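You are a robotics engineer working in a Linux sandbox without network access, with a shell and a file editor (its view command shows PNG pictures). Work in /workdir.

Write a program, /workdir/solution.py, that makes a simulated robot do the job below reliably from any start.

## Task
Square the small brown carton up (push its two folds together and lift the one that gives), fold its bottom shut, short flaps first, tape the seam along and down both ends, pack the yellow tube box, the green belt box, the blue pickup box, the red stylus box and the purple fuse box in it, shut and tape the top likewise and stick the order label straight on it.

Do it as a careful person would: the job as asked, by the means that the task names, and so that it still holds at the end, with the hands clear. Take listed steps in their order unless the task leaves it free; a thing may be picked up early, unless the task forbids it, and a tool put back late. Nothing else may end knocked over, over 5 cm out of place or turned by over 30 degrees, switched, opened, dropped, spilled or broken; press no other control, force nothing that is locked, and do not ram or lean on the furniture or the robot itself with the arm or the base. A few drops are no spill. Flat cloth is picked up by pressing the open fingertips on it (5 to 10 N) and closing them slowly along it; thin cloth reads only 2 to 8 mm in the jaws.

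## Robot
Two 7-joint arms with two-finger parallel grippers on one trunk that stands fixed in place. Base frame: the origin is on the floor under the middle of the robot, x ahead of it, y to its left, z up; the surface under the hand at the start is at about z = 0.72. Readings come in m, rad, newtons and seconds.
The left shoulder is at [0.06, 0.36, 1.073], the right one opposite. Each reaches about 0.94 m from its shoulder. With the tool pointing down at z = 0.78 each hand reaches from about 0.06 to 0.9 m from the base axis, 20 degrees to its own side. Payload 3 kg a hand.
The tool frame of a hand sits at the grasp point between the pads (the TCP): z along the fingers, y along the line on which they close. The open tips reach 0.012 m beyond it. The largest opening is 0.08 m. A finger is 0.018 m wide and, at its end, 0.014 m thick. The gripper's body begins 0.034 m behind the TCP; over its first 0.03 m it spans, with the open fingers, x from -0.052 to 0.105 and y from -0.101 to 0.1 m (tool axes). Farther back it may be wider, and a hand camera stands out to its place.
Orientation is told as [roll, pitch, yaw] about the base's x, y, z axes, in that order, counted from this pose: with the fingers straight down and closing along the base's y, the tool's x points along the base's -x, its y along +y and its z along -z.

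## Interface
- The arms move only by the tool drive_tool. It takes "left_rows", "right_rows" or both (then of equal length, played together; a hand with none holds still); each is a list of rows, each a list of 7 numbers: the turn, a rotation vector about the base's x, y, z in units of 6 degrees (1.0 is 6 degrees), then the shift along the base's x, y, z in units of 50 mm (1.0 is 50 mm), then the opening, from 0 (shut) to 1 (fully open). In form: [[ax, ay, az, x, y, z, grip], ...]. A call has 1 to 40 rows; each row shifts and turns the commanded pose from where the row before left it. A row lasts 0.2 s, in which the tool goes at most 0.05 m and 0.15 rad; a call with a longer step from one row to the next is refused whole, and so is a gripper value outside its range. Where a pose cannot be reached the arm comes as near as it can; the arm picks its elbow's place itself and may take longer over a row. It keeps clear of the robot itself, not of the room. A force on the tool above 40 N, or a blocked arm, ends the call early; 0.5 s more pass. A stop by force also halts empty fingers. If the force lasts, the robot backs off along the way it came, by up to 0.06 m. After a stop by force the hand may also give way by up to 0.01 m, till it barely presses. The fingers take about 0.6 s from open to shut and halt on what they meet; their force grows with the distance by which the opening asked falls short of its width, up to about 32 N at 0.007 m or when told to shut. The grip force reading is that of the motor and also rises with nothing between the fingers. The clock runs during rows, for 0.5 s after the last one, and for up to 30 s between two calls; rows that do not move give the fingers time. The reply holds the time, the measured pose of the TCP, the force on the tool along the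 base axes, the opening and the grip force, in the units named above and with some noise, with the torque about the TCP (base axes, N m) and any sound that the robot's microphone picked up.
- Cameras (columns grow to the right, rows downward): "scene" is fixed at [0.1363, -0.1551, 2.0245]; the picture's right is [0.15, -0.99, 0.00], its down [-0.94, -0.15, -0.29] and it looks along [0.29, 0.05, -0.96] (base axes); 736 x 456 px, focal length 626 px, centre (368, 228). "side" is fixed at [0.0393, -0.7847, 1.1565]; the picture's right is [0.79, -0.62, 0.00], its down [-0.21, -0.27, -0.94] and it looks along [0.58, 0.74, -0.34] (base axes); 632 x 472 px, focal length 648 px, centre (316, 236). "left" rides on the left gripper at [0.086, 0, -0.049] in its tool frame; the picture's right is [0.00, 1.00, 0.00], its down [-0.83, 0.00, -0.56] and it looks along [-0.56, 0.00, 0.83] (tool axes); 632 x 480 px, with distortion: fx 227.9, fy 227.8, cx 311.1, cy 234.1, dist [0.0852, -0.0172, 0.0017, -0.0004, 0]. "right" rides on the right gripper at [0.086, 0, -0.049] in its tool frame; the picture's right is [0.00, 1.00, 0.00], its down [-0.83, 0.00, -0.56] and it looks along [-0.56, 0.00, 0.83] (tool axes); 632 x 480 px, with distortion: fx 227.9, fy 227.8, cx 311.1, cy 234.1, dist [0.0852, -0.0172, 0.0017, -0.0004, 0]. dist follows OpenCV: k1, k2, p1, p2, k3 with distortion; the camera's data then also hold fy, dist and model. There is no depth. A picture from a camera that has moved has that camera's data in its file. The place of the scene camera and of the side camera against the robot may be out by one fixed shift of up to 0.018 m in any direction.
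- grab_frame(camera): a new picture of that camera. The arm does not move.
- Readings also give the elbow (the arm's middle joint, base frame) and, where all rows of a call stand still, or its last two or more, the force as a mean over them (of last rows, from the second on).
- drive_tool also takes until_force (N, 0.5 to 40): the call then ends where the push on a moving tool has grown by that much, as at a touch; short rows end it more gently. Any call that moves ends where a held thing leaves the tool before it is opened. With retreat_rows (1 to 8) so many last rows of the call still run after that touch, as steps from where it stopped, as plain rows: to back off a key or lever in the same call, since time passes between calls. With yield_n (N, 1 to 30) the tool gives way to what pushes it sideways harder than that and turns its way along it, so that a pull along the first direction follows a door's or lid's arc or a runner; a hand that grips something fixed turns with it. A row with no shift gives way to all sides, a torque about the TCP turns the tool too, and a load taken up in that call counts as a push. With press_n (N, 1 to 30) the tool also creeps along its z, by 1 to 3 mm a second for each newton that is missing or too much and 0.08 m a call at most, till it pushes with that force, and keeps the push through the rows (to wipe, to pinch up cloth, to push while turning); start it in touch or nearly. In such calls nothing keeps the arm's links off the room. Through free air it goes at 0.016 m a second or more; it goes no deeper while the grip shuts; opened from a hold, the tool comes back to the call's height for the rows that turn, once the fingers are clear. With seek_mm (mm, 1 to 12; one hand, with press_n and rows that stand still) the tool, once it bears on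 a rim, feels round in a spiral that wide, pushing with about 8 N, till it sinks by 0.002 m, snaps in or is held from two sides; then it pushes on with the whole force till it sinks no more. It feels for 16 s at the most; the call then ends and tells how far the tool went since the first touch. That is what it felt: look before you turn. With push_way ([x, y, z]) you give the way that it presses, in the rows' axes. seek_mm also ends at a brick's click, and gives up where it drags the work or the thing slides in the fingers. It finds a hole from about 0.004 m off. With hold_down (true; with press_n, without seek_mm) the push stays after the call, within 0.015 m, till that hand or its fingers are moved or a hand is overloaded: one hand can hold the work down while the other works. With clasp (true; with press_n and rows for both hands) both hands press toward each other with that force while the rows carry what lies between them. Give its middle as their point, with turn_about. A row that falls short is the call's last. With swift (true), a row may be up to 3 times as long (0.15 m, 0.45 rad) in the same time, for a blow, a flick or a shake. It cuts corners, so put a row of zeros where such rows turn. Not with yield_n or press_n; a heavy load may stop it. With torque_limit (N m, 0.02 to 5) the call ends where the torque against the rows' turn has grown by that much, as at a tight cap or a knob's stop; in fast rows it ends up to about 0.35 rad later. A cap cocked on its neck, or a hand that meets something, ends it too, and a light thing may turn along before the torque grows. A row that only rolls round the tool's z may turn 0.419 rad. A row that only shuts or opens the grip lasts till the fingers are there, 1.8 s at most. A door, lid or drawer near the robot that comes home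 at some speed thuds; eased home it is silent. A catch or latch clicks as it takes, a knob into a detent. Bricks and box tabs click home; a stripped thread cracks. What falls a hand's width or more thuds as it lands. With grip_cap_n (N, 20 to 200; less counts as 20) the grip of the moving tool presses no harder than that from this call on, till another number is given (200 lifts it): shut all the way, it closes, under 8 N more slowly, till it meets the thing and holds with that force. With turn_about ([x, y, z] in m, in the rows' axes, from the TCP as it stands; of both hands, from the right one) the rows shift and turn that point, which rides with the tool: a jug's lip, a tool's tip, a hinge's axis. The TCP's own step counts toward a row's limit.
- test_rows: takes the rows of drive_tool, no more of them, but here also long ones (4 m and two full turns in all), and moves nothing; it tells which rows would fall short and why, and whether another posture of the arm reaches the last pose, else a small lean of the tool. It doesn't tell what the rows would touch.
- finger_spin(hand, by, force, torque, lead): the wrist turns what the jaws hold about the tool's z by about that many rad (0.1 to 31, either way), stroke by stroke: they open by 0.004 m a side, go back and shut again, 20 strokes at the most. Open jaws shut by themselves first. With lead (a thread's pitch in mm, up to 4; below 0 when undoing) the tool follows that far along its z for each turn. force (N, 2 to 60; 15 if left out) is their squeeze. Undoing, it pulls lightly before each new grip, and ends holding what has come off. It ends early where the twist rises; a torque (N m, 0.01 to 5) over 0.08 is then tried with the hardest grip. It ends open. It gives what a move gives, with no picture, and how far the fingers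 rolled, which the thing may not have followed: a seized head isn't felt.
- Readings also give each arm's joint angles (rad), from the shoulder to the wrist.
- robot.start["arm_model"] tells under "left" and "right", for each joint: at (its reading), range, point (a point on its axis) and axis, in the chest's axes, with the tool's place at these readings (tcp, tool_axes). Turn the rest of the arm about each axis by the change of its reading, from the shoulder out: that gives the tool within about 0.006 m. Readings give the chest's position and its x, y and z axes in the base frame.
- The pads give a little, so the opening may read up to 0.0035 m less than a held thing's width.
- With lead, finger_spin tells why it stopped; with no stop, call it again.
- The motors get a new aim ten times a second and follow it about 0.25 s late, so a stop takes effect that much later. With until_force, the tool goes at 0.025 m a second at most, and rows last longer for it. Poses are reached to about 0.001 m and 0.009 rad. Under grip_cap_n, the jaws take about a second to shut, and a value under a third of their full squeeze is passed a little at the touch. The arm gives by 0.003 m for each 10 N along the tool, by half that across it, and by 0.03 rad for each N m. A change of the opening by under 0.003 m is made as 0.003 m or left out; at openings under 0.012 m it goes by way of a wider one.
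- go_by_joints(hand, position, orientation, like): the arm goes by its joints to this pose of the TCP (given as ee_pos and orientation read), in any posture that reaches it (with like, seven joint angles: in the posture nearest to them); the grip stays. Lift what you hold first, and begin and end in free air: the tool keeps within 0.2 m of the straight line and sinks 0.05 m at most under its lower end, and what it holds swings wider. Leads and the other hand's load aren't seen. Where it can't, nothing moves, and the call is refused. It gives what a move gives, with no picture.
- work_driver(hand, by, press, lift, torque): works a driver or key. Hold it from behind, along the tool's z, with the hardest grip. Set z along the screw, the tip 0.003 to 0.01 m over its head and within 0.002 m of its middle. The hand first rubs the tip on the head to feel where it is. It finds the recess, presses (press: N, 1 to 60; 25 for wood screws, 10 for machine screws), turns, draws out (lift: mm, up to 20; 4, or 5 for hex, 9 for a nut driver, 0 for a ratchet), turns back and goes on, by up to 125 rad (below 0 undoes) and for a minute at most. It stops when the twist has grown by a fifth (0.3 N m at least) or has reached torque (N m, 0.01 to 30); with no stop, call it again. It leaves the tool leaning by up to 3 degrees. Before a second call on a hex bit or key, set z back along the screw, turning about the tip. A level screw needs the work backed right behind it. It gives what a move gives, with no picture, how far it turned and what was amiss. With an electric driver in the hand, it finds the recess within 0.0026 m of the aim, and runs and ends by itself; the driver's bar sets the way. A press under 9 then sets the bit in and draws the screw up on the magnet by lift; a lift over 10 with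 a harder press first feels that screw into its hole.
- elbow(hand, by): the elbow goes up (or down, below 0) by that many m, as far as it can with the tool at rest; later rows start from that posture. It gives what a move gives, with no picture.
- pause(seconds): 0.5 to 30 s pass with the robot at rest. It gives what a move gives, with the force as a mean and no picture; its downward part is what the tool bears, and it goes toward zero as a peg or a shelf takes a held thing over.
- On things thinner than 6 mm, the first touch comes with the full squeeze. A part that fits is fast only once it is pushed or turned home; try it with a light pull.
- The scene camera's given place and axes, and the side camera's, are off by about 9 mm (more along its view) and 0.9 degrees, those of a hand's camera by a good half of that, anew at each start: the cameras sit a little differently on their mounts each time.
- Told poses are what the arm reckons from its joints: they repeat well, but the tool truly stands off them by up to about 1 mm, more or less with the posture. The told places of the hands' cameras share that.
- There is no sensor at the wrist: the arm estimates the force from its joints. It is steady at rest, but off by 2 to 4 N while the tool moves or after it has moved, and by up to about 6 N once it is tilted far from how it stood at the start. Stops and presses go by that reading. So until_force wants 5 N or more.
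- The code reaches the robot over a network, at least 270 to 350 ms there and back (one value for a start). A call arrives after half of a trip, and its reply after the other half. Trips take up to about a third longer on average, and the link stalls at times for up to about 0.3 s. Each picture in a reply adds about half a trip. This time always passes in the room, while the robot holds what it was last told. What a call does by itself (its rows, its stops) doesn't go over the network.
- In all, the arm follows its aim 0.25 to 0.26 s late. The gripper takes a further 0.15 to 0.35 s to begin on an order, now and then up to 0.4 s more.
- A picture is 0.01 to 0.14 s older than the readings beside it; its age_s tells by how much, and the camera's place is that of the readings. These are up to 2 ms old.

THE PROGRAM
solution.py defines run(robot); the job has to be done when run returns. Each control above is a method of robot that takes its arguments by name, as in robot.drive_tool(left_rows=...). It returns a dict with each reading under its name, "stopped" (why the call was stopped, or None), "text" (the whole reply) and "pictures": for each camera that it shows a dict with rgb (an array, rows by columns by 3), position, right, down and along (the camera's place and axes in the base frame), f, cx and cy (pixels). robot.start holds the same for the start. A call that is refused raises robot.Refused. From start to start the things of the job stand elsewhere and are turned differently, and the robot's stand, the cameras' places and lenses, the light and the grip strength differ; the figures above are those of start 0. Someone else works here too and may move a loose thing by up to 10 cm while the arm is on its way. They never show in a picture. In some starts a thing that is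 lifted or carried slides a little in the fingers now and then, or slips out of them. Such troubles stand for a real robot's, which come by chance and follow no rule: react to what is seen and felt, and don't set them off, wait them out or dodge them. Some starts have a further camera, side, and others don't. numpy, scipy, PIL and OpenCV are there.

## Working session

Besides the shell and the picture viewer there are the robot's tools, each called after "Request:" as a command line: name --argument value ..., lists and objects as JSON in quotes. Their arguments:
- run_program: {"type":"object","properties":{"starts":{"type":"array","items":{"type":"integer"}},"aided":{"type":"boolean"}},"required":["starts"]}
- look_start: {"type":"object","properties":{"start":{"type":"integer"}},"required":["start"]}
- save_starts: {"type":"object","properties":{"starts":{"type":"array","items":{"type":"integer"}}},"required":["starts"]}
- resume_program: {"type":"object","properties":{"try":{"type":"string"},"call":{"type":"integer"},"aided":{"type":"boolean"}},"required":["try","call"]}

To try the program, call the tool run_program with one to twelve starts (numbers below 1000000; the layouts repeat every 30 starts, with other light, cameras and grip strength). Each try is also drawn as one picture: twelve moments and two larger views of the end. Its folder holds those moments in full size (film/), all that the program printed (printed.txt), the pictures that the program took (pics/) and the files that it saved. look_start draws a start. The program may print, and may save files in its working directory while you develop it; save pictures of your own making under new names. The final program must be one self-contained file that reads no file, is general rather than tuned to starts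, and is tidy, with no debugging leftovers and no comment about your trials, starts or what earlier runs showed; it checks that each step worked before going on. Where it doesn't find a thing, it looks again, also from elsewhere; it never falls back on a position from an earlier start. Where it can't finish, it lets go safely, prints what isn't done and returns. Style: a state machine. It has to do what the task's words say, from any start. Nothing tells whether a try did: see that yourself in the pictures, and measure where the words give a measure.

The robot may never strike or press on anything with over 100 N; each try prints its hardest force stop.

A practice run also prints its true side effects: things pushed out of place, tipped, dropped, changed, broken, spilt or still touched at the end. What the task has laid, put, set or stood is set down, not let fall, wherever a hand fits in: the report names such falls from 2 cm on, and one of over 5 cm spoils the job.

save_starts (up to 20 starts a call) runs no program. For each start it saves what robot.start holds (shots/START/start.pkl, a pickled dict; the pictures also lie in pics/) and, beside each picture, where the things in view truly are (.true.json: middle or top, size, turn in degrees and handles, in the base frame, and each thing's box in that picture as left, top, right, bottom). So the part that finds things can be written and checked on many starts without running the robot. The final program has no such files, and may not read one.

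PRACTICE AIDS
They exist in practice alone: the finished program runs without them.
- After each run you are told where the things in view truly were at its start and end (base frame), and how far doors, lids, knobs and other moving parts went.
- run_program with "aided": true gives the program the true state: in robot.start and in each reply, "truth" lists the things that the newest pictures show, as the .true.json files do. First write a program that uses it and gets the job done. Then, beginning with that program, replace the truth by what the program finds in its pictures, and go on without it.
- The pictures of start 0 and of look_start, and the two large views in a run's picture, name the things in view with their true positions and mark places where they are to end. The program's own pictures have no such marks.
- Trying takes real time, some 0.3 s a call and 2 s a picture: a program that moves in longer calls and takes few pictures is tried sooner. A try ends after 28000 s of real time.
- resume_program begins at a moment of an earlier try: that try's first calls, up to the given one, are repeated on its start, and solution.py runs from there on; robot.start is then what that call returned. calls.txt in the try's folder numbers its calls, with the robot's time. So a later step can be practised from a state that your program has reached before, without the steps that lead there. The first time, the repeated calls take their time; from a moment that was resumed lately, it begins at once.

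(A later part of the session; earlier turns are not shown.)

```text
B [ 0.56 -0.2 ] cand [-4.5e-02  3.0e-02  1.0e+02]
    tape right: @26,27 (@26: joint 4, 7 at its end; short by 0.008 m and 0.035 rad)
B [ 0.56 -0.2 ] cand [-4.5e-02  3.0e-02  8.8e+01]
    tape right: @25,26,27,28,29,30,32,33 (@25: joint 4 at its end; short by 0.011 m and 0.052 rad)
    tapeT right: @26,27,28,29,30,32,33 (@26: joint 4 at its end; short by 0.081 m and 0.384 rad)
B [ 0.56 -0.2 ] cand [-4.50e-02  3.00e-02  1.12e+02]
    tip_over left: @2,3,4,5,6,7,8,9,10,11,12,13 (@2: the arm would meet the robot's body; short by 0.025 m and 0.14 rad)
real 77.46984934806824

start 15: the program ran to its end; ended at 24 s after 44 calls; force stops 0; side effects: none; picture: runs/048_start15/film.png
truly, at the start (base frame, m): small brown carton middle [0.532, 0.12, 0.732], turned -90.0 degrees; yellow tube box middle [0.681, 0.308, 0.747], turned -90.0 degrees; small brown carton inside top [0.495, 0.12, 0.801], turned -90.0 degrees; green belt box middle [0.601, 0.308, 0.741], turned -90.0 degrees; blue pickup box middle [0.424, 0.383, 0.747], turned 166.0 degrees; red stylus box middle [0.516, 0.272, 0.743], turned -90.0 degrees; purple fuse box middle [0.437, 0.265, 0.741], turned 22.0 degrees; order label middle [0.621, -0.205, 0.805], turned -90.0 degrees; small brown carton back top flap middle [0.61, -0.015, 0.74], turned to 0.0 degrees (shut 90.0, open 0.0); carton leaflet middle [0.833, 0.0, 0.853], turned -90.0 degrees; small brown carton back wall middle [0.533, -0.015, 0.74], turned to 178.0 degrees (shut 90.0, open 0.0); label feeder middle [0.659, -0.205, 0.767], turned -90.0 degrees; packing job board middle [0.557, 0.002, 0.725], turned -90.0 degrees; small brown carton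 front top flap middle [0.609, 0.12, 0.732], turned to 0.0 degrees (shut 90.0, open 0.0); small brown carton back bottom flap middle [0.455, -0.015, 0.74], turned to 0.0 degrees (shut 90.0, open 0.0); small brown carton left top flap middle [0.605, 0.153, 0.738], turned to 0.0 degrees (shut 90.0, open 0.0)
truly, at the end (base frame, m): small brown carton middle [0.532, 0.12, 0.732], turned -90.0 degrees; yellow tube box middle [0.681, 0.308, 0.747], turned -90.0 degrees; small brown carton inside top [0.495, 0.12, 0.801], turned -90.0 degrees; green belt box middle [0.601, 0.308, 0.741], turned -90.0 degrees; blue pickup box middle [0.424, 0.383, 0.747], turned 166.0 degrees; red stylus box middle [0.516, 0.272, 0.743], turned -90.0 degrees; purple fuse box middle [0.437, 0.265, 0.741], turned 22.0 degrees; order label middle [0.621, -0.205, 0.805], turned -90.0 degrees; small brown carton left bottom flap middle [0.458, 0.152, 0.738], turned to 0.0 degrees (shut 90.0, open 0.0); small brown carton left wall middle [0.532, 0.152, 0.738], turned to 2.0 degrees (shut 90.0, open 0.0); small brown carton right wall middle [0.533, -0.048, 0.734], turned to 2.0 degrees (shut 90.0, open 0.0); label feeder middle [0.659, -0.205, 0.767], turned -90.0 degrees; small brown carton front bottom flap middle [0.454, 0.119, 0.732], turned to 0.0 degrees (shut 90.0, open 0.0); small brown carton back wall middle [0.533, -0.015, 0.74], turned to 178.0 degrees (shut 90.0, open 0.0); small brown carton right top flap middle [0.606, -0.047, 0.734], turned to -0.0 degrees (shut 90.0, open 0.0); small brown carton right bottom flap middle [0.459, -0.048, 0.734], turned to -0.0 degrees (shut 90.0, open 0.0)
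truly, parts that move: small brown carton back top flap turns from 90 (shut) to 0 (open) degrees: 0 at the start, 0 to 0 on the way, 0 at the end; small brown carton back wall turns from 90 (shut) to 0 (open) degrees: 178 at the start, 178 to 178 on the way, 178 at the end; small brown carton front top flap turns from 90 (shut) to 0 (open) degrees: 0 at the start, 0 to 0 on the way, 0 at the end; small brown carton back bottom flap turns from 90 (shut) to 0 (open) degrees: 0 at the start, 0 to 0 on the way, 0 at the end; small brown carton left top flap turns from 90 (shut) to 0 (open) degrees: 0 at the start, 0 to 0 on the way, 0 at the end; small brown carton left bottom flap turns from 90 (shut) to 0 (open) degrees: 0 at the start, 0 to 0 on the way, 0 at the end; small brown carton front bottom flap turns from 90 (shut) to 0 (open) degrees: 0 at the start, 0 to 0 on the way, 0 at the end; small brown carton left wall turns from 90 (shut) to 0 (open) degrees: 2 at the start, 2 to 2 on the way, 2 at the end
B [0.557 0.002] cand [-4.400e-02  3.000e-02  1.003e+02]
B [0.557 0.002] cand [-4.40e-02  3.00e-02  8.83e+01]
    tapeT right: @29 (@29: joint 5, 7 at its end; short by 0.008 m and 0.0 rad)
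B [0.557 0.002] cand [-4.400e-02  3.000e-02  1.123e+02]
real 72.3203296661377

start 4: the program ran to its end; ended at 23 s after 44 calls; force stops 0; side effects: none; picture: runs/048_start4/film.png
truly, at the start (base frame, m): small brown carton middle [0.602, -0.055, 0.732], turned -91.0 degrees; yellow tube box middle [0.735, 0.155, 0.747], turned -90.0 degrees; small brown carton inside top [0.565, -0.054, 0.801], turned -91.0 degrees; green belt box middle [0.655, 0.155, 0.741], turned -90.0 degrees; blue pickup box middle [0.614, 0.253, 0.744], turned -42.0 degrees; red stylus box middle [0.501, 0.077, 0.743], turned 102.0 degrees; purple fuse box middle [0.514, 0.135, 0.741], turned -13.0 degrees; order label middle [0.673, -0.358, 0.805], turned -90.0 degrees; small brown carton back bottom flap middle [0.523, -0.188, 0.74], turned to 0.0 degrees (shut 90.0, open 0.0); small brown carton right bottom flap middle [0.526, -0.221, 0.734], turned to -0.0 degrees (shut 90.0, open 0.0); small brown carton back wall middle [0.6, -0.189, 0.74], turned to 178.0 degrees (shut 90.0, open 0.0); small brown carton right wall middle [0.6, -0.222, 0.734], turned to 2.0 degrees (shut 90.0, open 0.0); packing job board middle [0.61, -0.15, 0.725], turned -90.0 degrees; small brown carton front bottom flap middle [0.525, -0.053, 0.732], turned to 0.0 degrees (shut 90.0, open 0.0); small brown carton back top flap middle [0.678, -0.19, 0.74], turned to 0.0 degrees (shut 90.0, open 0.0); small brown carton right top flap middle [0.673, -0.223, 0.734], turned to -0.0 degrees (shut 90.0, open 0.0)
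truly, at the end (base frame, m): small brown carton middle [0.602, -0.055, 0.732], turned -91.0 degrees; yellow tube box middle [0.735, 0.155, 0.747], turned -90.0 degrees; small brown carton inside top [0.565, -0.054, 0.801], turned -91.0 degrees; green belt box middle [0.655, 0.155, 0.741], turned -90.0 degrees; blue pickup box middle [0.614, 0.253, 0.744], turned -42.0 degrees; red stylus box middle [0.501, 0.077, 0.743], turned 102.0 degrees; purple fuse box middle [0.514, 0.135, 0.741], turned -13.0 degrees; order label middle [0.673, -0.358, 0.805], turned -90.0 degrees; small brown carton left bottom flap middle [0.529, -0.021, 0.738], turned to 0.0 degrees (shut 90.0, open 0.0); small brown carton left wall middle [0.603, -0.022, 0.738], turned to 2.0 degrees (shut 90.0, open 0.0); small brown carton right bottom flap middle [0.526, -0.221, 0.734], turned to -0.0 degrees (shut 90.0, open 0.0); small brown carton right wall middle [0.6, -0.222, 0.734], turned to 2.0 degrees (shut 90.0, open 0.0); small brown carton back bottom flap middle [0.523, -0.188, 0.74], turned to 0.0 degrees (shut 90.0, open 0.0); small brown carton back wall middle [0.6, -0.189, 0.74], turned to 178.0 degrees (shut 90.0, open 0.0); small brown carton front bottom flap middle [0.525, -0.053, 0.732], turned to 0.0 degrees (shut 90.0, open 0.0); label feeder middle [0.711, -0.358, 0.767], turned -90.0 degrees
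truly, parts that move: small brown carton back bottom flap turns from 90 (shut) to 0 (open) degrees: 0 at the start, 0 to 0 on the way, 0 at the end; small brown carton right bottom flap turns from 90 (shut) to 0 (open) degrees: -0 at the start, -0 to -0 on the way, -0 at the end; small brown carton back wall turns from 90 (shut) to 0 (open) degrees: 178 at the start, 178 to 178 on the way, 178 at the end; small brown carton right wall turns from 90 (shut) to 0 (open) degrees: 2 at the start, 2 to 2 on the way, 2 at the end; small brown carton front bottom flap turns from 90 (shut) to 0 (open) degrees: 0 at the start, 0 to 0 on the way, 0 at the end; small brown carton back top flap turns from 90 (shut) to 0 (open) degrees: 0 at the start, 0 to 0 on the way, 0 at the end; small brown carton right top flap turns from 90 (shut) to 0 (open) degrees: -0 at the start, -0 to -0 on the way, -0 at the end; small brown carton left bottom flap turns from 90 (shut) to 0 (open) degrees: 0 at the start, 0 to 0 on the way, 0 at the end
B [ 0.61 -0.15] cand [-5.5e-02  3.0e-02  9.2e+01]
    tape right: @26,27,28,29 (@26: joint 4, 7 at its end; short by 0.025 m and 0.122 rad)
    tapeT right: @26 (@26: joint 4, 7 at its end; short by 0.006 m and 0.017 rad)
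B [ 0.61 -0.15] cand [-5.5e-02  3.0e-02  8.0e+01]
    tape right: @26,27,28,29,30,32 (@26: joint 4, 7 at its end; short by 0.047 m and 0.209 rad)
    tapeT right: @26,27,28 (@26: joint 4, 7 at its end; short by 0.06 m and 0.279 rad)
B [ 0.61 -0.15] cand [-5.50e-02  3.00e-02  1.04e+02]
real 76.37808179855347

start 16: the program ran to its end; ended at 22 s after 44 calls; force stops 0; side effects: none; picture: runs/048_start16/film.png
truly, at the start (base frame, m): small brown carton middle [0.585, 0.118, 0.732], turned -90.0 degrees; yellow tube box middle [0.735, 0.305, 0.747], turned -90.0 degrees; small brown carton inside top [0.548, 0.117, 0.801], turned -90.0 degrees; green belt box middle [0.813, 0.267, 0.736], turned -33.0 degrees; blue pickup box middle [0.455, 0.404, 0.743], turned 2.0 degrees; red stylus box middle [0.57, 0.27, 0.743], turned -90.0 degrees; purple fuse box middle [0.518, 0.29, 0.741], turned 93.0 degrees; order label middle [0.673, -0.208, 0.805], turned -90.0 degrees; small brown carton back bottom flap middle [0.507, -0.017, 0.74], turned to 0.0 degrees (shut 90.0, open 0.0); small brown carton right bottom flap middle [0.511, -0.05, 0.734], turned to -0.0 degrees (shut 90.0, open 0.0); small brown carton back wall middle [0.585, -0.017, 0.74], turned to 178.0 degrees (shut 90.0, open 0.0); small brown carton left bottom flap middle [0.511, 0.15, 0.738], turned to 0.0 degrees (shut 90.0, open 0.0); small brown carton front bottom flap middle [0.507, 0.118, 0.732], turned to 0.0 degrees (shut 90.0, open 0.0); packing job board middle [0.61, 0.0, 0.725], turned -90.0 degrees; small brown carton back top flap middle [0.663, -0.017, 0.74], turned to 0.0 degrees (shut 90.0, open 0.0); small brown carton left wall middle [0.585, 0.15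, 0.738], turned to 2.0 degrees (shut 90.0, open 0.0)
truly, at the end (base frame, m): small brown carton middle [0.585, 0.118, 0.732], turned -90.0 degrees; yellow tube box middle [0.735, 0.305, 0.747], turned -90.0 degrees; small brown carton inside top [0.548, 0.117, 0.801], turned -90.0 degrees; green belt box middle [0.813, 0.267, 0.736], turned -33.0 degrees; blue pickup box middle [0.455, 0.404, 0.743], turned 2.0 degrees; red stylus box middle [0.57, 0.27, 0.743], turned -90.0 degrees; purple fuse box middle [0.518, 0.29, 0.741], turned 93.0 degrees; order label middle [0.673, -0.208, 0.805], turned -90.0 degrees; small brown carton left wall middle [0.585, 0.15, 0.738], turned to 2.0 degrees (shut 90.0, open 0.0); small brown carton left bottom flap middle [0.511, 0.15, 0.738], turned to 0.0 degrees (shut 90.0, open 0.0); small brown carton right wall middle [0.585, -0.05, 0.734], turned to 2.0 degrees (shut 90.0, open 0.0); small brown carton right bottom flap middle [0.511, -0.05, 0.734], turned to -0.0 degrees (shut 90.0, open 0.0); small brown carton back wall middle [0.585, -0.017, 0.74], turned to 178.0 degrees (shut 90.0, open 0.0); small brown carton front bottom flap middle [0.507, 0.118, 0.732], turned to 0.0 degrees (shut 90.0, open 0.0); small brown carton back bottom flap middle [0.507, -0.017, 0.74], turned to 0.0 degrees (shut 90.0, open 0.0); small brown carton left top flap middle [0.659, 0.15, 0.738], turned to 0.0 degrees (shut 90.0, open 0.0)
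truly, parts that move: small brown carton back bottom flap turns from 90 (shut) to 0 (open) degrees: 0 at the start, 0 to 0 on the way, 0 at the end; small brown carton right bottom flap turns from 90 (shut) to 0 (open) degrees: -0 at the start, -0 to -0 on the way, -0 at the end; small brown carton back wall turns from 90 (shut) to 0 (open) degrees: 178 at the start, 178 to 178 on the way, 178 at the end; small brown carton left bottom flap turns from 90 (shut) to 0 (open) degrees: 0 at the start, 0 to 0 on the way, 0 at the end; small brown carton front bottom flap turns from 90 (shut) to 0 (open) degrees: 0 at the start, 0 to 0 on the way, 0 at the end; small brown carton back top flap turns from 90 (shut) to 0 (open) degrees: 0 at the start, 0 to 0 on the way, 0 at the end; small brown carton left wall turns from 90 (shut) to 0 (open) degrees: 2 at the start, 2 to 2 on the way, 2 at the end; small brown carton left top flap turns from 90 (shut) to 0 (open) degrees: 0 at the start, 0 to 0 on the way, 0 at the end
B [0.61 0.  ] cand [-5.5e-02  3.0e-02  9.2e+01]
    tip_over right: @17,18,19,20,21,22,24 (@17: joint 4 at its end; short by 0.342 m and 1.641 rad)
B [0.61 0.  ] cand [-5.5e-02  3.0e-02  8.0e+01]
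    tapeT right: @26,27,28,29 (@26: joint 5, 7 at its end; short by 0.009 m and 0.035 rad)
B [0.61 0.  ] cand [-5.50e-02  3.00e-02  1.04e+02]
    tip_over right: @12,13,14,16 (@12: the arm is stretched; short by 0.008 m and 0.035 rad)
real 72.83014011383057

start 6: the program ran to its end; ended at 26 s after 44 calls; force stops 0; side effects: none; picture: runs/048_start6/film.png
truly, at the start (base frame, m): small brown carton middle [0.635, -0.082, 0.732], turned -90.0 degrees; yellow tube box middle [0.854, 0.085, 0.742], turned 112.0 degrees; small brown carton inside top [0.598, -0.083, 0.801], turned -90.0 degrees; green belt box middle [0.705, 0.105, 0.741], turned -90.0 degrees; blue pickup box middle [0.819, 0.2, 0.745], turned 20.0 degrees; red stylus box middle [0.62, 0.07, 0.743], turned -90.0 degrees; purple fuse box middle [0.554, 0.093, 0.741], turned 40.0 degrees; order label middle [0.723, -0.408, 0.805], turned -90.0 degrees; small brown carton back wall middle [0.635, -0.217, 0.74], turned to 178.0 degrees (shut 90.0, open 0.0); small brown carton back bottom flap middle [0.557, -0.217, 0.74], turned to 0.0 degrees (shut 90.0, open 0.0); small brown carton right bottom flap middle [0.561, -0.25, 0.734], turned to -0.0 degrees (shut 90.0, open 0.0); small brown carton back top flap middle [0.713, -0.217, 0.74], turned to 0.0 degrees (shut 90.0, open 0.0); packing job board middle [0.66, -0.2, 0.725], turned -90.0 degrees; small brown carton front bottom flap middle [0.557, -0.082, 0.732], turned to 0.0 degrees (shut 90.0, open 0.0); small brown carton left wall middle [0.635, -0.05, 0.738], turned to 2.0 degrees (shut 90.0, open 0.0); small brown carton front top flap middle [0.713, -0.082, 0.732], turned to 0.0 degrees (shut 90.0, open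 0.0)
truly, at the end (base frame, m): small brown carton middle [0.635, -0.082, 0.732], turned -90.0 degrees; yellow tube box middle [0.854, 0.085, 0.742], turned 112.0 degrees; small brown carton inside top [0.598, -0.083, 0.801], turned -90.0 degrees; green belt box middle [0.705, 0.105, 0.741], turned -90.0 degrees; blue pickup box middle [0.819, 0.2, 0.745], turned 20.0 degrees; red stylus box middle [0.62, 0.07, 0.743], turned -90.0 degrees; purple fuse box middle [0.554, 0.093, 0.741], turned 40.0 degrees; order label middle [0.723, -0.408, 0.805], turned -90.0 degrees; small brown carton left wall middle [0.635, -0.05, 0.738], turned to 2.0 degrees (shut 90.0, open 0.0); small brown carton right bottom flap middle [0.561, -0.25, 0.734], turned to -0.0 degrees (shut 90.0, open 0.0); small brown carton back bottom flap middle [0.557, -0.217, 0.74], turned to 0.0 degrees (shut 90.0, open 0.0); small brown carton right wall middle [0.635, -0.25, 0.734], turned to 2.0 degrees (shut 90.0, open 0.0); small brown carton back wall middle [0.635, -0.217, 0.74], turned to 178.0 degrees (shut 90.0, open 0.0); small brown carton left bottom flap middle [0.561, -0.05, 0.738], turned to 0.0 degrees (shut 90.0, open 0.0); small brown carton left top flap middle [0.709, -0.05, 0.738], turned to 0.0 degrees (shut 90.0, open 0.0); small brown carton front bottom flap middle [0.557, -0.082, 0.732], turned to 0.0 degrees (shut 90.0, open 0.0)
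truly, parts that move: small brown carton back wall turns from 90 (shut) to 0 (open) degrees: 178 at the start, 178 to 178 on the way, 178 at the end; small brown carton back bottom flap turns from 90 (shut) to 0 (open) degrees: 0 at the start, 0 to 0 on the way, 0 at the end; small brown carton right bottom flap turns from 90 (shut) to 0 (open) degrees: -0 at the start, -0 to -0 on the way, -0 at the end; small brown carton back top flap turns from 90 (shut) to 0 (open) degrees: 0 at the start, 0 to 0 on the way, 0 at the end; small brown carton front bottom flap turns from 90 (shut) to 0 (open) degrees: 0 at the start, 0 to 0 on the way, 0 at the end; small brown carton left wall turns from 90 (shut) to 0 (open) degrees: 2 at the start, 2 to 2 on the way, 2 at the end; small brown carton front top flap turns from 90 (shut) to 0 (open) degrees: 0 at the start, 0 to 0 on the way, 0 at the end; small brown carton left bottom flap turns from 90 (shut) to 0 (open) degrees: 0 at the start, 0 to 0 on the way, 0 at the end
B [ 0.66 -0.2 ] cand [-5.5e-02  6.0e-02  8.4e+01]
    inspect_tape left: @0,1 (@0: the arm is stretched; short by 0.024 m and 0.14 rad)
    inspect_tapeT left: @0 (@0: the arm is stretched; short by 0.01 m and 0.052 rad)
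    labelT left: @9,10 (@9: the arm is stretched; short by 0.017 m and 0.105 rad)
B [ 0.66 -0.2 ] cand [-5.5e-02  6.0e-02  7.2e+01]
    tape right: @26,27 (@26: joint 4, 7 at its end; short by 0.005 m and 0.017 rad)
    inspect_tape left: @0,1 (@0: the arm is stretched; short by 0.064 m and 0.367 rad)
    inspect_tapeT left: @0,1 (@0: the arm is stretched; short by 0.046 m and 0.262 rad)
    labelT left: @9,10,11,12,13,14,15,16,17,19,20,21,22,23,24 (@9: the arm is stretched; short by 0.052 m and 0.332 rad)
B [ 0.66 -0.2 ] cand [-5.5e-02  6.0e-02  9.6e+01]
real 81.48922228813171

start 1: the program ran to its end; ended at 23 s after 44 calls; force stops 0; side effects: none; picture: runs/048_start1/film.png
truly, at the start (base frame, m): small brown carton middle [0.635, 0.118, 0.732], turned -90.0 degrees; yellow tube box middle [0.857, 0.286, 0.742], turned 63.0 degrees; small brown carton inside top [0.598, 0.117, 0.801], turned -90.0 degrees; green belt box middle [0.705, 0.305, 0.741], turned -90.0 degrees; blue pickup box middle [0.538, 0.398, 0.745], turned 97.0 degrees; red stylus box middle [0.62, 0.27, 0.743], turned -90.0 degrees; purple fuse box middle [0.562, 0.3, 0.741], turned -116.0 degrees; order label middle [0.723, -0.208, 0.805], turned -90.0 degrees; small brown carton back bottom flap middle [0.557, -0.017, 0.74], turned to 0.0 degrees (shut 90.0, open 0.0); small brown carton right bottom flap middle [0.561, -0.05, 0.734], turned to -0.0 degrees (shut 90.0, open 0.0); small brown carton back wall middle [0.635, -0.017, 0.74], turned to 178.0 degrees (shut 90.0, open 0.0); small brown carton front bottom flap middle [0.557, 0.118, 0.732], turned to 0.0 degrees (shut 90.0, open 0.0); small brown carton left bottom flap middle [0.561, 0.15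, 0.738], turned to 0.0 degrees (shut 90.0, open 0.0); packing job board middle [0.66, 0.0, 0.725], turned -90.0 degrees; small brown carton back top flap middle [0.713, -0.017, 0.74], turned to 0.0 degrees (shut 90.0, open 0.0); small brown carton left wall middle [0.635, 0.15, 0.738], turned to 2.0 degrees (shut 90.0, open 0.0)
truly, at the end (base frame, m): small brown carton middle [0.635, 0.118, 0.732], turned -90.0 degrees; yellow tube box middle [0.857, 0.286, 0.742], turned 63.0 degrees; small brown carton inside top [0.598, 0.117, 0.801], turned -90.0 degrees; green belt box middle [0.705, 0.305, 0.741], turned -90.0 degrees; blue pickup box middle [0.538, 0.398, 0.745], turned 97.0 degrees; red stylus box middle [0.62, 0.27, 0.743], turned -90.0 degrees; purple fuse box middle [0.562, 0.3, 0.741], turned -116.0 degrees; order label middle [0.723, -0.208, 0.805], turned -90.0 degrees; small brown carton left wall middle [0.635, 0.15, 0.738], turned to 2.0 degrees (shut 90.0, open 0.0); small brown carton left bottom flap middle [0.561, 0.15, 0.738], turned to 0.0 degrees (shut 90.0, open 0.0); small brown carton right bottom flap middle [0.561, -0.05, 0.734], turned to -0.0 degrees (shut 90.0, open 0.0); small brown carton right wall middle [0.635, -0.05, 0.734], turned to 2.0 degrees (shut 90.0, open 0.0); small brown carton left top flap middle [0.709, 0.15, 0.738], turned to 0.0 degrees (shut 90.0, open 0.0); small brown carton back bottom flap middle [0.557, -0.017, 0.74], turned to 0.0 degrees (shut 90.0, open 0.0); small brown carton back wall middle [0.635, -0.017, 0.74], turned to 178.0 degrees (shut 90.0, open 0.0); small brown carton front bottom flap middle [0.557, 0.118, 0.732], turned to 0.0 degrees (shut 90.0, open 0.0)
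truly, parts that move: small brown carton back bottom flap turns from 90 (shut) to 0 (open) degrees: 0 at the start, 0 to 0 on the way, 0 at the end; small brown carton right bottom flap turns from 90 (shut) to 0 (open) degrees: -0 at the start, -0 to -0 on the way, -0 at the end; small brown carton back wall turns from 90 (shut) to 0 (open) degrees: 178 at the start, 178 to 178 on the way, 178 at the end; small brown carton front bottom flap turns from 90 (shut) to 0 (open) degrees: 0 at the start, 0 to 0 on the way, 0 at the end; small brown carton left bottom flap turns from 90 (shut) to 0 (open) degrees: 0 at the start, 0 to 0 on the way, 0 at the end; small brown carton back top flap turns from 90 (shut) to 0 (open) degrees: 0 at the start, 0 to 0 on the way, 0 at the end; small brown carton left wall turns from 90 (shut) to 0 (open) degrees: 2 at the start, 2 to 2 on the way, 2 at the end; small brown carton left top flap turns from 90 (shut) to 0 (open) degrees: 0 at the start, 0 to 0 on the way, 0 at the end
B [0.66 0.  ] cand [-5.5e-02  3.0e-02  8.4e+01]
    tip_over right: @11,12,13,14,16 (@11: the arm is stretched; short by 0.006 m and 0.035 rad)
B [0.66 0.  ] cand [-5.5e-02  3.0e-02  7.2e+01]
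    tape right: @26,27,29 (@26: joint 5, 7 at its end; short by 0.007 m and 0.035 rad)
    tip_over left: @2,3,4,5,19,20,21,22,24 (@2: joint 5 at its end; short by 0.07 m and 0.401 rad) right: @16 (@16: the arm is stretched; short by 0.021 m and 0.0 rad)
    set_upright left: @1,2,4,5 (@1: joint 5 at its end; short by 0.067 m and 0.227 rad)
    tapeT right: @26,27,28,29,30 (@26: joint 5, 7 at its end; short by 0.026 m and 0.122 rad)
    labelT left: @9,10 (@9: the arm is stretched; short by 0.017 m and 0.105 rad)
B [0.66 0.  ] cand [-5.5e-02  3.0e-02  9.6e+01]
    tip_over right: @11,12,13,14,16,17 (@11: the arm is stretched; short by 0.015 m and 0.087 rad)
real 72.98553037643433

start 5: the program ran to its end; ended at 19 s after 44 calls; force stops 0; side effects: none; picture: runs/048_start5/film.png
truly, at the start (base frame, m): small brown carton middle [0.635, 0.018, 0.732], turned -90.0 degrees; yellow tube box middle [0.79, 0.027, 0.747], turned 74.0 degrees; small brown carton inside top [0.598, 0.017, 0.801], turned -90.0 degrees; green belt box middle [0.705, 0.205, 0.741], turned -90.0 degrees; blue pickup box middle [0.62, 0.25, 0.747], turned -90.0 degrees; red stylus box middle [0.62, 0.17, 0.743], turned -90.0 degrees; purple fuse box middle [0.54, 0.205, 0.741], turned -90.0 degrees; order label middle [0.723, -0.308, 0.805], turned -90.0 degrees; small brown carton back bottom flap middle [0.557, -0.117, 0.74], turned to 0.0 degrees (shut 90.0, open 0.0); small brown carton right bottom flap middle [0.561, -0.15, 0.734], turned to -0.0 degrees (shut 90.0, open 0.0); small brown carton back wall middle [0.635, -0.117, 0.74], turned to 178.0 degrees (shut 90.0, open 0.0); small brown carton right wall middle [0.635, -0.15, 0.734], turned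 to 2.0 degrees (shut 90.0, open 0.0); packing job board middle [0.66, -0.1, 0.725], turned -90.0 degrees; small brown carton right top flap middle [0.709, -0.15, 0.734], turned to -0.0 degrees (shut 90.0, open 0.0); small brown carton back top flap middle [0.713, -0.117, 0.74], turned to 0.0 degrees (shut 90.0, open 0.0); small brown carton front bottom flap middle [0.557, 0.018, 0.732], turned to 0.0 degrees (shut 90.0, open 0.0)
truly, at the end (base frame, m): small brown carton middle [0.635, 0.018, 0.732], turned -90.0 degrees; yellow tube box middle [0.79, 0.027, 0.747], turned 74.0 degrees; small brown carton inside top [0.598, 0.017, 0.801], turned -90.0 degrees; green belt box middle [0.705, 0.205, 0.741], turned -90.0 degrees; blue pickup box middle [0.62, 0.25, 0.747], turned -90.0 degrees; red stylus box middle [0.62, 0.17, 0.743], turned -90.0 degrees; purple fuse box middle [0.54, 0.205, 0.741], turned -90.0 degrees; order label middle [0.723, -0.308, 0.805], turned -90.0 degrees; small brown carton left wall middle [0.635, 0.05, 0.738], turned to 2.0 degrees (shut 90.0, open 0.0); small brown carton left bottom flap middle [0.561, 0.05, 0.738], turned to 0.0 degrees (shut 90.0, open 0.0); small brown carton right bottom flap middle [0.561, -0.15, 0.734], turned to -0.0 degrees (shut 90.0, open 0.0); small brown carton left top flap middle [0.709, 0.05, 0.738], turned to 0.0 degrees (shut 90.0, open 0.0); small brown carton right wall middle [0.635, -0.15, 0.734], turned to 2.0 degrees (shut 90.0, open 0.0); small brown carton back bottom flap middle [0.557, -0.117, 0.74], turned to 0.0 degrees (shut 90.0, open 0.0); small brown carton back wall middle [0.635, -0.117, 0.74], turned to 178.0 degrees (shut 90.0, open 0.0); small brown carton front bottom flap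 middle [0.557, 0.018, 0.732], turned to 0.0 degrees (shut 90.0, open 0.0)
truly, parts that move: small brown carton back bottom flap turns from 90 (shut) to 0 (open) degrees: 0 at the start, 0 to 0 on the way, 0 at the end; small brown carton right bottom flap turns from 90 (shut) to 0 (open) degrees: -0 at the start, -0 to -0 on the way, -0 at the end; small brown carton back wall turns from 90 (shut) to 0 (open) degrees: 178 at the start, 178 to 178 on the way, 178 at the end; small brown carton right wall turns from 90 (shut) to 0 (open) degrees: 2 at the start, 2 to 2 on the way, 2 at the end; small brown carton right top flap turns from 90 (shut) to 0 (open) degrees: -0 at the start, -0 to -0 on the way, -0 at the end; small brown carton back top flap turns from 90 (shut) to 0 (open) degrees: 0 at the start, 0 to 0 on the way, 0 at the end; small brown carton front bottom flap turns from 90 (shut) to 0 (open) degrees: 0 at the start, 0 to 0 on the way, 0 at the end; small brown carton left bottom flap turns from 90 (shut) to 0 (open) degrees: 0 at the start, 0 to 0 on the way, 0 at the end
B [ 0.66 -0.1 ] cand [-5.5e-02  3.0e-02  8.4e+01]
B [ 0.66 -0.1 ] cand [-5.5e-02  3.0e-02  7.2e+01]
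    fold_short left: @1 (@1: the arm is stretched; short by 0.005 m and 0.017 rad)
    inspect_tape left: @0 (@0: the arm is stretched; short by 0.01 m and 0.052 rad)
    tapeT right: @27,29 (@27: joint 5, 7 at its end; short by 0.011 m and 0.0 rad)
    labelT left: @9,10,11,12,13,14,15 (@9: the arm is stretched; short by 0.034 m and 0.209 rad)
B [ 0.66 -0.1 ] cand [-5.5e-02  3.0e-02  9.6e+01]
    tip_over right: @12,13,14,16 (@12: the arm is stretched; short by 0.003 m and 0.017 rad)
real 71.42755627632141

start 11: the program ran to its end; ended at 22 s after 44 calls; force stops 0; side effects: none; picture: runs/048_start11/film.png
truly, at the start (base frame, m): small brown carton middle [0.485, 0.018, 0.732], turned -90.0 degrees; yellow tube box middle [0.717, 0.206, 0.742], turned 170.0 degrees; small brown carton inside top [0.448, 0.017, 0.801], turned -90.0 degrees; green belt box middle [0.555, 0.205, 0.741], turned -90.0 degrees; blue pickup box middle [0.501, 0.305, 0.743], turned -91.0 degrees; red stylus box middle [0.47, 0.17, 0.743], turned -90.0 degrees; purple fuse box middle [0.382, 0.168, 0.741], turned 24.0 degrees; order label middle [0.573, -0.308, 0.805], turned -90.0 degrees; small brown carton back top flap middle [0.563, -0.117, 0.74], turned to 0.0 degrees (shut 90.0, open 0.0); small brown carton back wall middle [0.485, -0.117, 0.74], turned to 178.0 degrees (shut 90.0, open 0.0); packing job board middle [0.51, -0.1, 0.725], turned -90.0 degrees; small brown carton front top flap middle [0.563, 0.018, 0.732], turned to 0.0 degrees (shut 90.0, open 0.0); small brown carton back bottom flap middle [0.407, -0.117, 0.74], turned to 0.0 degrees (shut 90.0, open 0.0); small brown carton left top flap middle [0.559, 0.05, 0.738], turned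 to 0.0 degrees (shut 90.0, open 0.0); carton leaflet middle [0.783, -0.1, 0.853], turned -90.0 degrees; small brown carton left wall middle [0.485, 0.05, 0.738], turned to 2.0 degrees (shut 90.0, open 0.0)
truly, at the end (base frame, m): small brown carton middle [0.485, 0.018, 0.732], turned -90.0 degrees; yellow tube box middle [0.717, 0.206, 0.742], turned 170.0 degrees; small brown carton inside top [0.448, 0.017, 0.801], turned -90.0 degrees; green belt box middle [0.555, 0.205, 0.741], turned -90.0 degrees; blue pickup box middle [0.501, 0.305, 0.743], turned -91.0 degrees; red stylus box middle [0.47, 0.17, 0.743], turned -90.0 degrees; purple fuse box middle [0.382, 0.168, 0.741], turned 24.0 degrees; order label middle [0.573, -0.308, 0.805], turned -90.0 degrees; small brown carton left bottom flap middle [0.411, 0.05, 0.738], turned to 0.0 degrees (shut 90.0, open 0.0); label feeder middle [0.611, -0.308, 0.767], turned -90.0 degrees; small brown carton left wall middle [0.485, 0.05, 0.738], turned to 2.0 degrees (shut 90.0, open 0.0); small brown carton right wall middle [0.485, -0.15, 0.734], turned to 2.0 degrees (shut 90.0, open 0.0); small brown carton front bottom flap middle [0.407, 0.018, 0.732], turned to 0.0 degrees (shut 90.0, open 0.0); small brown carton right top flap middle [0.559, -0.15, 0.734], turned to -0.0 degrees (shut 90.0, open 0.0); small brown carton back wall middle [0.485, -0.117, 0.74], turned to 178.0 degrees (shut 90.0, open 0.0); small brown carton back top flap middle [0.563, -0.117, 0.74], turned to 0.0 degrees (shut 90.0, open 0.0)
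truly, parts that move: small brown carton back top flap turns from 90 (shut) to 0 (open) degrees: 0 at the start, 0 to 0 on the way, 0 at the end; small brown carton back wall turns from 90 (shut) to 0 (open) degrees: 178 at the start, 178 to 178 on the way, 178 at the end; small brown carton front top flap turns from 90 (shut) to 0 (open) degrees: 0 at the start, 0 to 0 on the way, 0 at the end; small brown carton back bottom flap turns from 90 (shut) to 0 (open) degrees: 0 at the start, 0 to 0 on the way, 0 at the end; small brown carton left top flap turns from 90 (shut) to 0 (open) degrees: 0 at the start, 0 to 0 on the way, 0 at the end; small brown carton left wall turns from 90 (shut) to 0 (open) degrees: 2 at the start, 2 to 2 on the way, 2 at the end; small brown carton left bottom flap turns from 90 (shut) to 0 (open) degrees: 0 at the start, 0 to 0 on the way, 0 at the end; small brown carton front bottom flap turns from 90 (shut) to 0 (open) degrees: 0 at the start, 0 to 0 on the way, 0 at the end
B [ 0.51 -0.1 ] cand [-3.50e-02  3.00e-02  1.05e+02]
    tape right: @26,27,28,29,30 (@26: joint 4 at its end; short by 0.049 m and 0.227 rad)
    tapeT right: @26,27,28 (@26: joint 4, 7 at its end; short by 0.031 m and 0.14 rad)
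    labelT right: @3,5 (@3: joint 2, 5 at its end; short by 0.031 m and 0.017 rad)
B [ 0.51 -0.1 ] cand [-3.5e-02  3.0e-02  9.3e+01]
    tape right: @25,26,27,28,29,30,32,33 (@25: joint 4 at its end; short by 0.021 m and 0.087 rad)
    tapeT right: @25,26,27,28,29,30,32,33 (@25: joint 4 at its end; short by 0.008 m and 0.035 rad)
    labelT right: @3,5 (@3: joint 2, 5 at its end; short by 0.031 m and 0.017 rad)
B [ 0.51 -0.1 ] cand [-3.50e-02  3.00e-02  1.17e+02]
    tapeT left: @35,36 (@35: joint 6, 7 at its end; short by 0.022 m and 0.052 rad)
    labelT right: @3,5 (@3: joint 2, 5 at its end; short by 0.031 m and 0.017 rad)
real 76.13547086715698
```

```bash
cd /workdir && ls && wc -l src/* && cat build.sh && ls dev && cat src/00_head.py src/10_arms.py
```

```text
__pycache__
build.sh
dev
k
pics
runs
shots
solution.py
src
start0
tools
v
   91 src/00_head.py
  171 src/10_arms.py
  108 src/20_things.py
    5 src/30_eyes.py
  111 src/40_grasps.py
  146 src/50_paths.py
  555 src/60_job.py
 1187 total
#!/bin/bash
# build.sh [dev hook files...] -> solution.py ; prog.py is always the plain program
cd /workdir; cat src/[0-6]*.py > dev/prog.py; cat dev/prog.py "$@" > solution.py; python3 -m py_compile solution.py
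bk.py
body.py
cam.py
h_rehearse.py
kin.py
lib.py
mk.sh
prog.py
truth.py
wdet.py
wsearch.py
wshow.py
"""Erect, pack, tape and label a small carton with two arms.

The job is a state machine. After each action both hand cameras look at the carton, a model of it
is fitted to the pictures, and what is seen decides the next state. Lengths are in metres, angles
in degrees, and places in the robot's base frame unless told otherwise.
"""
import itertools
import math
from collections import Counter
from dataclasses import dataclass, replace

import cv2
import numpy as np
from scipy.spatial.transform import Rotation

HANDS = ("left", "right")
X, Y, Z = np.eye(3)
TABLE_TOP, BOARD_TOP = 0.72, 0.73


# ------------------------------------------------------------------------------------ geometry

def vec(*values):
    return np.array(values, float)


def unit(v):
    return v / np.linalg.norm(v)


def sincos(angle):
    return math.sin(math.radians(angle)), math.cos(math.radians(angle))


def azimuth(angle):
    """The level unit vector at this angle from the base's x axis."""
    s, c = sincos(angle)
    return vec(c, s, 0)


def bearing(v):
    """The angle of a vector about the vertical."""
    return math.degrees(math.atan2(v[1], v[0]))


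def wrap(angle, period=360):
    return (angle + period / 2) % period - period / 2


def turn(rotvec):
    """The matrix of a rotation vector in radians."""
    return cv2.Rodrigues(np.asarray(rotvec, float))[0]


def rot(axis, angle):
    return turn(unit(axis) * math.radians(angle))


def rotvec(R):
    return Rotation.from_matrix(R).as_rotvec()


def frame(z, x):
    """Right-handed axes with this z, and with x as near as can be to the one given."""
    z = unit(z)
    x = unit(x - z * (x @ z))
    return np.column_stack([x, np.cross(z, x), z])


CORNERS = np.array(list(itertools.product((-1, 1), repeat=3)), float)


@dataclass
class Block:
    """A cuboid, or just a frame: middle, axes (as columns) and edge lengths."""
    p: np.ndarray
    R: np.ndarray
    size: np.ndarray = None

    def point(self, x, y, z):
        return self.p + self.R @ vec(x, y, z)

    def corners(self):
        return self.p + (CORNERS * self.size / 2) @ self.R.T

    def distance(self, points):
        """Distance of each point from the surface, negative inside."""
        d = np.abs((points - self.p) @ self.R) - self.size / 2
        return np.linalg.norm(np.maximum(d, 0), axis=-1) + np.minimum(d.max(axis=-1), 0)


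# ---------------------------------------------------------------------------------------- arms

OPEN, SHUT = 0.08, 0.0
FAST, SLOW, GENTLE = 0.24, 0.1, 0.03    # tool speeds in m/s
FINGER_TIP = 0.012                      # beyond the grasp point
FINGER_EDGE = 0.009                     # half a finger's width
ROW_TIME, ROW_TURN, ROWS_PER_CALL = 0.2, 0.145, 40


class Trouble(Exception):
    """A step did not go as it should."""


@dataclass
class Pose:
    """An aim for one hand, the speed to it, and the time to stay there."""
    p: np.ndarray
    R: np.ndarray
    opening: float = None
    speed: float = FAST
    wait: float = 0.0

    def __add__(self, shift):
        return replace(self, p=self.p + shift)

    def __sub__(self, shift):
        return replace(self, p=self.p - shift)

    def but(self, **changes):
        return replace(self, **changes)

    def back(self, distance):
        """The pose drawn back along the fingers."""
        return self - self.R[:, 2] * distance

    def at_height(self, z):
        return self + Z * (z - self.p[2])


def tip(point, R, opening=None, x=0.0, y=0.0, **how):
    """The pose that puts the spot (x, y) of the fingertips' plane on a point."""
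    return Pose(point - R @ vec(x, y, FINGER_TIP), R, opening, **how)


def downward(camera_side, lean=0):
    """Axes of a hand that points down and leans toward the side on which its camera is."""
    s, c = sincos(lean)
    return frame(-Z * c - camera_side * s, camera_side)


def heading(hand, R):
    """The turn of a hand about the vertical, counted the way its wrist can go."""
    middle = -60 if hand == "left" else 60
    return middle + wrap(bearing(-R[:, 0]) - middle)


class Arms:
    """Drives the hands through lists of poses and keeps the latest readings."""

    def __init__(self, robot):
        self.robot = robot
        self.reading = dict(robot.start)
        self.aim = {}
        for hand in HANDS:
            squeezing = self.reading[hand + "_grasp_force"] > 5
            self.aim[hand] = self.pose(hand).but(opening=SHUT if squeezing else self.width(hand))

    def pose(self, hand):
        R = Rotation.from_euler("xyz", self.reading[hand + "_orientation"]).as_matrix()
        return Pose(vec(*self.reading[hand + "_ee_pos"]), R @ downward(-X))

    def width(self, hand):
        return self.reading[hand + "_gripper_width"]

    def force(self, hand):
        return vec(*self.reading[hand + "_wrist_force"])

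    def settle(self, *hands):
        """Count the next rows from the measured pose; only for hands that touch nothing."""
        for hand in hands:
            self.aim[hand] = self.pose(hand).but(opening=self.aim[hand].opening)

    def move(self, left=None, right=None, **options):
        """Play the paths side by side; None in a path keeps that hand where it is.

        Returns True if a touch asked for by until_force ended the move.
        """
        paths = {hand: path for hand, path in zip(HANDS, (left, right)) if path}
        rows, goal = self._rows(paths)
        for first in range(0, len(rows[next(iter(paths))]), ROWS_PER_CALL):
            last = first + ROWS_PER_CALL
            part = {hand + "_rows": rows[hand][first:last] for hand in paths}
            reply = self._call(self.robot.drive_tool, **part, **options)
            missed = "out of reach" in reply["text"] and any(
                np.linalg.norm(self.aim[hand].p + np.sum(rows[hand][:last], axis=0)[3:6] * 0.05
                               - self.pose(hand).p) > 0.008 for hand in paths)
            if reply["stopped"] or missed:
                for hand in paths:
                    squeezing = self.reading[hand + "_grasp_force"] > 5
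                    self.aim[hand].opening = SHUT if squeezing else self.width(hand)
                self.settle(*paths)
                if "until_force" in options and "as was asked" in str(reply["stopped"]):
                    return True
                raise Trouble(reply["stopped"] or "a pose was out of reach")
        self.aim.update(goal)
        return False

    def reaches(self, hand, path):
        """Whether the hand can follow a path from where it is."""
        rows = self._rows({hand: path})[0][hand][:ROWS_PER_CALL]
        try:
            return "every row is in reach" in self.robot.test_rows(**{hand + "_rows": rows})["text"]
        except self.robot.Refused:
            return False

    def unwind(self, hand, pose):
        """Go through free air to a pose, in the posture that the arm had at the start."""
        angles = Rotation.from_matrix(pose.R @ downward(-X).T).as_euler("xyz")
        self._call(self.robot.go_by_joints, hand=hand, position=pose.p.tolist(),
                   orientation=angles.tolist(), like=[0.0, 0.0, 0.0, 2.2, 0.0, 0.9, 0.0])
        self.settle(hand)

    def _call(self, control, **arguments):
        try:
            reply = control(**arguments)
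        except self.robot.Refused as refusal:
            raise Trouble(f"a move was refused: {refusal}") from refusal
        self.reading.update(reply)
        return reply

    def _rows(self, paths):
        """The rows for some paths, and the aims at which they end."""
        now = {hand: self.aim[hand] for hand in paths}
        rows = {hand: [] for hand in paths}
        for goals in itertools.zip_longest(*paths.values()):
            legs = {hand: Leg(hand, now[hand], goal or now[hand].but(wait=0))
                    for hand, goal in zip(paths, goals)}
            count = max(leg.count for leg in legs.values())
            still = round(max(leg.goal.wait for leg in legs.values()) / ROW_TIME)
            for hand, leg in legs.items():
                rows[hand] += leg.rows(count, still)
                now[hand] = leg.goal.but(speed=FAST, wait=0)
        return rows, now


class Leg:
    """The straight way of one hand from a pose to the next."""

    def __init__(self, hand, start, goal):
        self.start = start
        self.goal = goal if goal.opening is not None else goal.but(opening=start.opening)
        self.shift = goal.p - start.p
        self.swing = np.zeros(3)
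        if max(start.R[2, 2], goal.R[2, 2]) < -0.7:
            swing = heading(hand, goal.R) - heading(hand, start.R)
            if abs(swing) > 120:        # the shortest turn may be one that the wrist cannot make
                self.swing = Z * math.radians(swing)
        self.rest = rotvec(turn(-self.swing) @ goal.R @ start.R.T)
        angle = np.linalg.norm(self.swing + self.rest)
        self.count = max(1, math.ceil(np.linalg.norm(self.shift) / (goal.speed * ROW_TIME) - 1e-6),
                         math.ceil(angle / ROW_TURN))

    def rows(self, count, still):
        grip = float(np.clip(self.goal.opening / OPEN, 0, 1))
        turned = [turn(self.swing * f) @ turn(self.rest * f) for f in np.linspace(0, 1, count + 1)]
        shift = (self.shift / count / 0.05).tolist()
        rows = [(np.degrees(rotvec(b @ a.T)) / 6).round(9).tolist() + shift + [grip]
                for a, b in zip(turned, turned[1:])]
        return rows + [[0.0] * 6 + [grip]] * still
```

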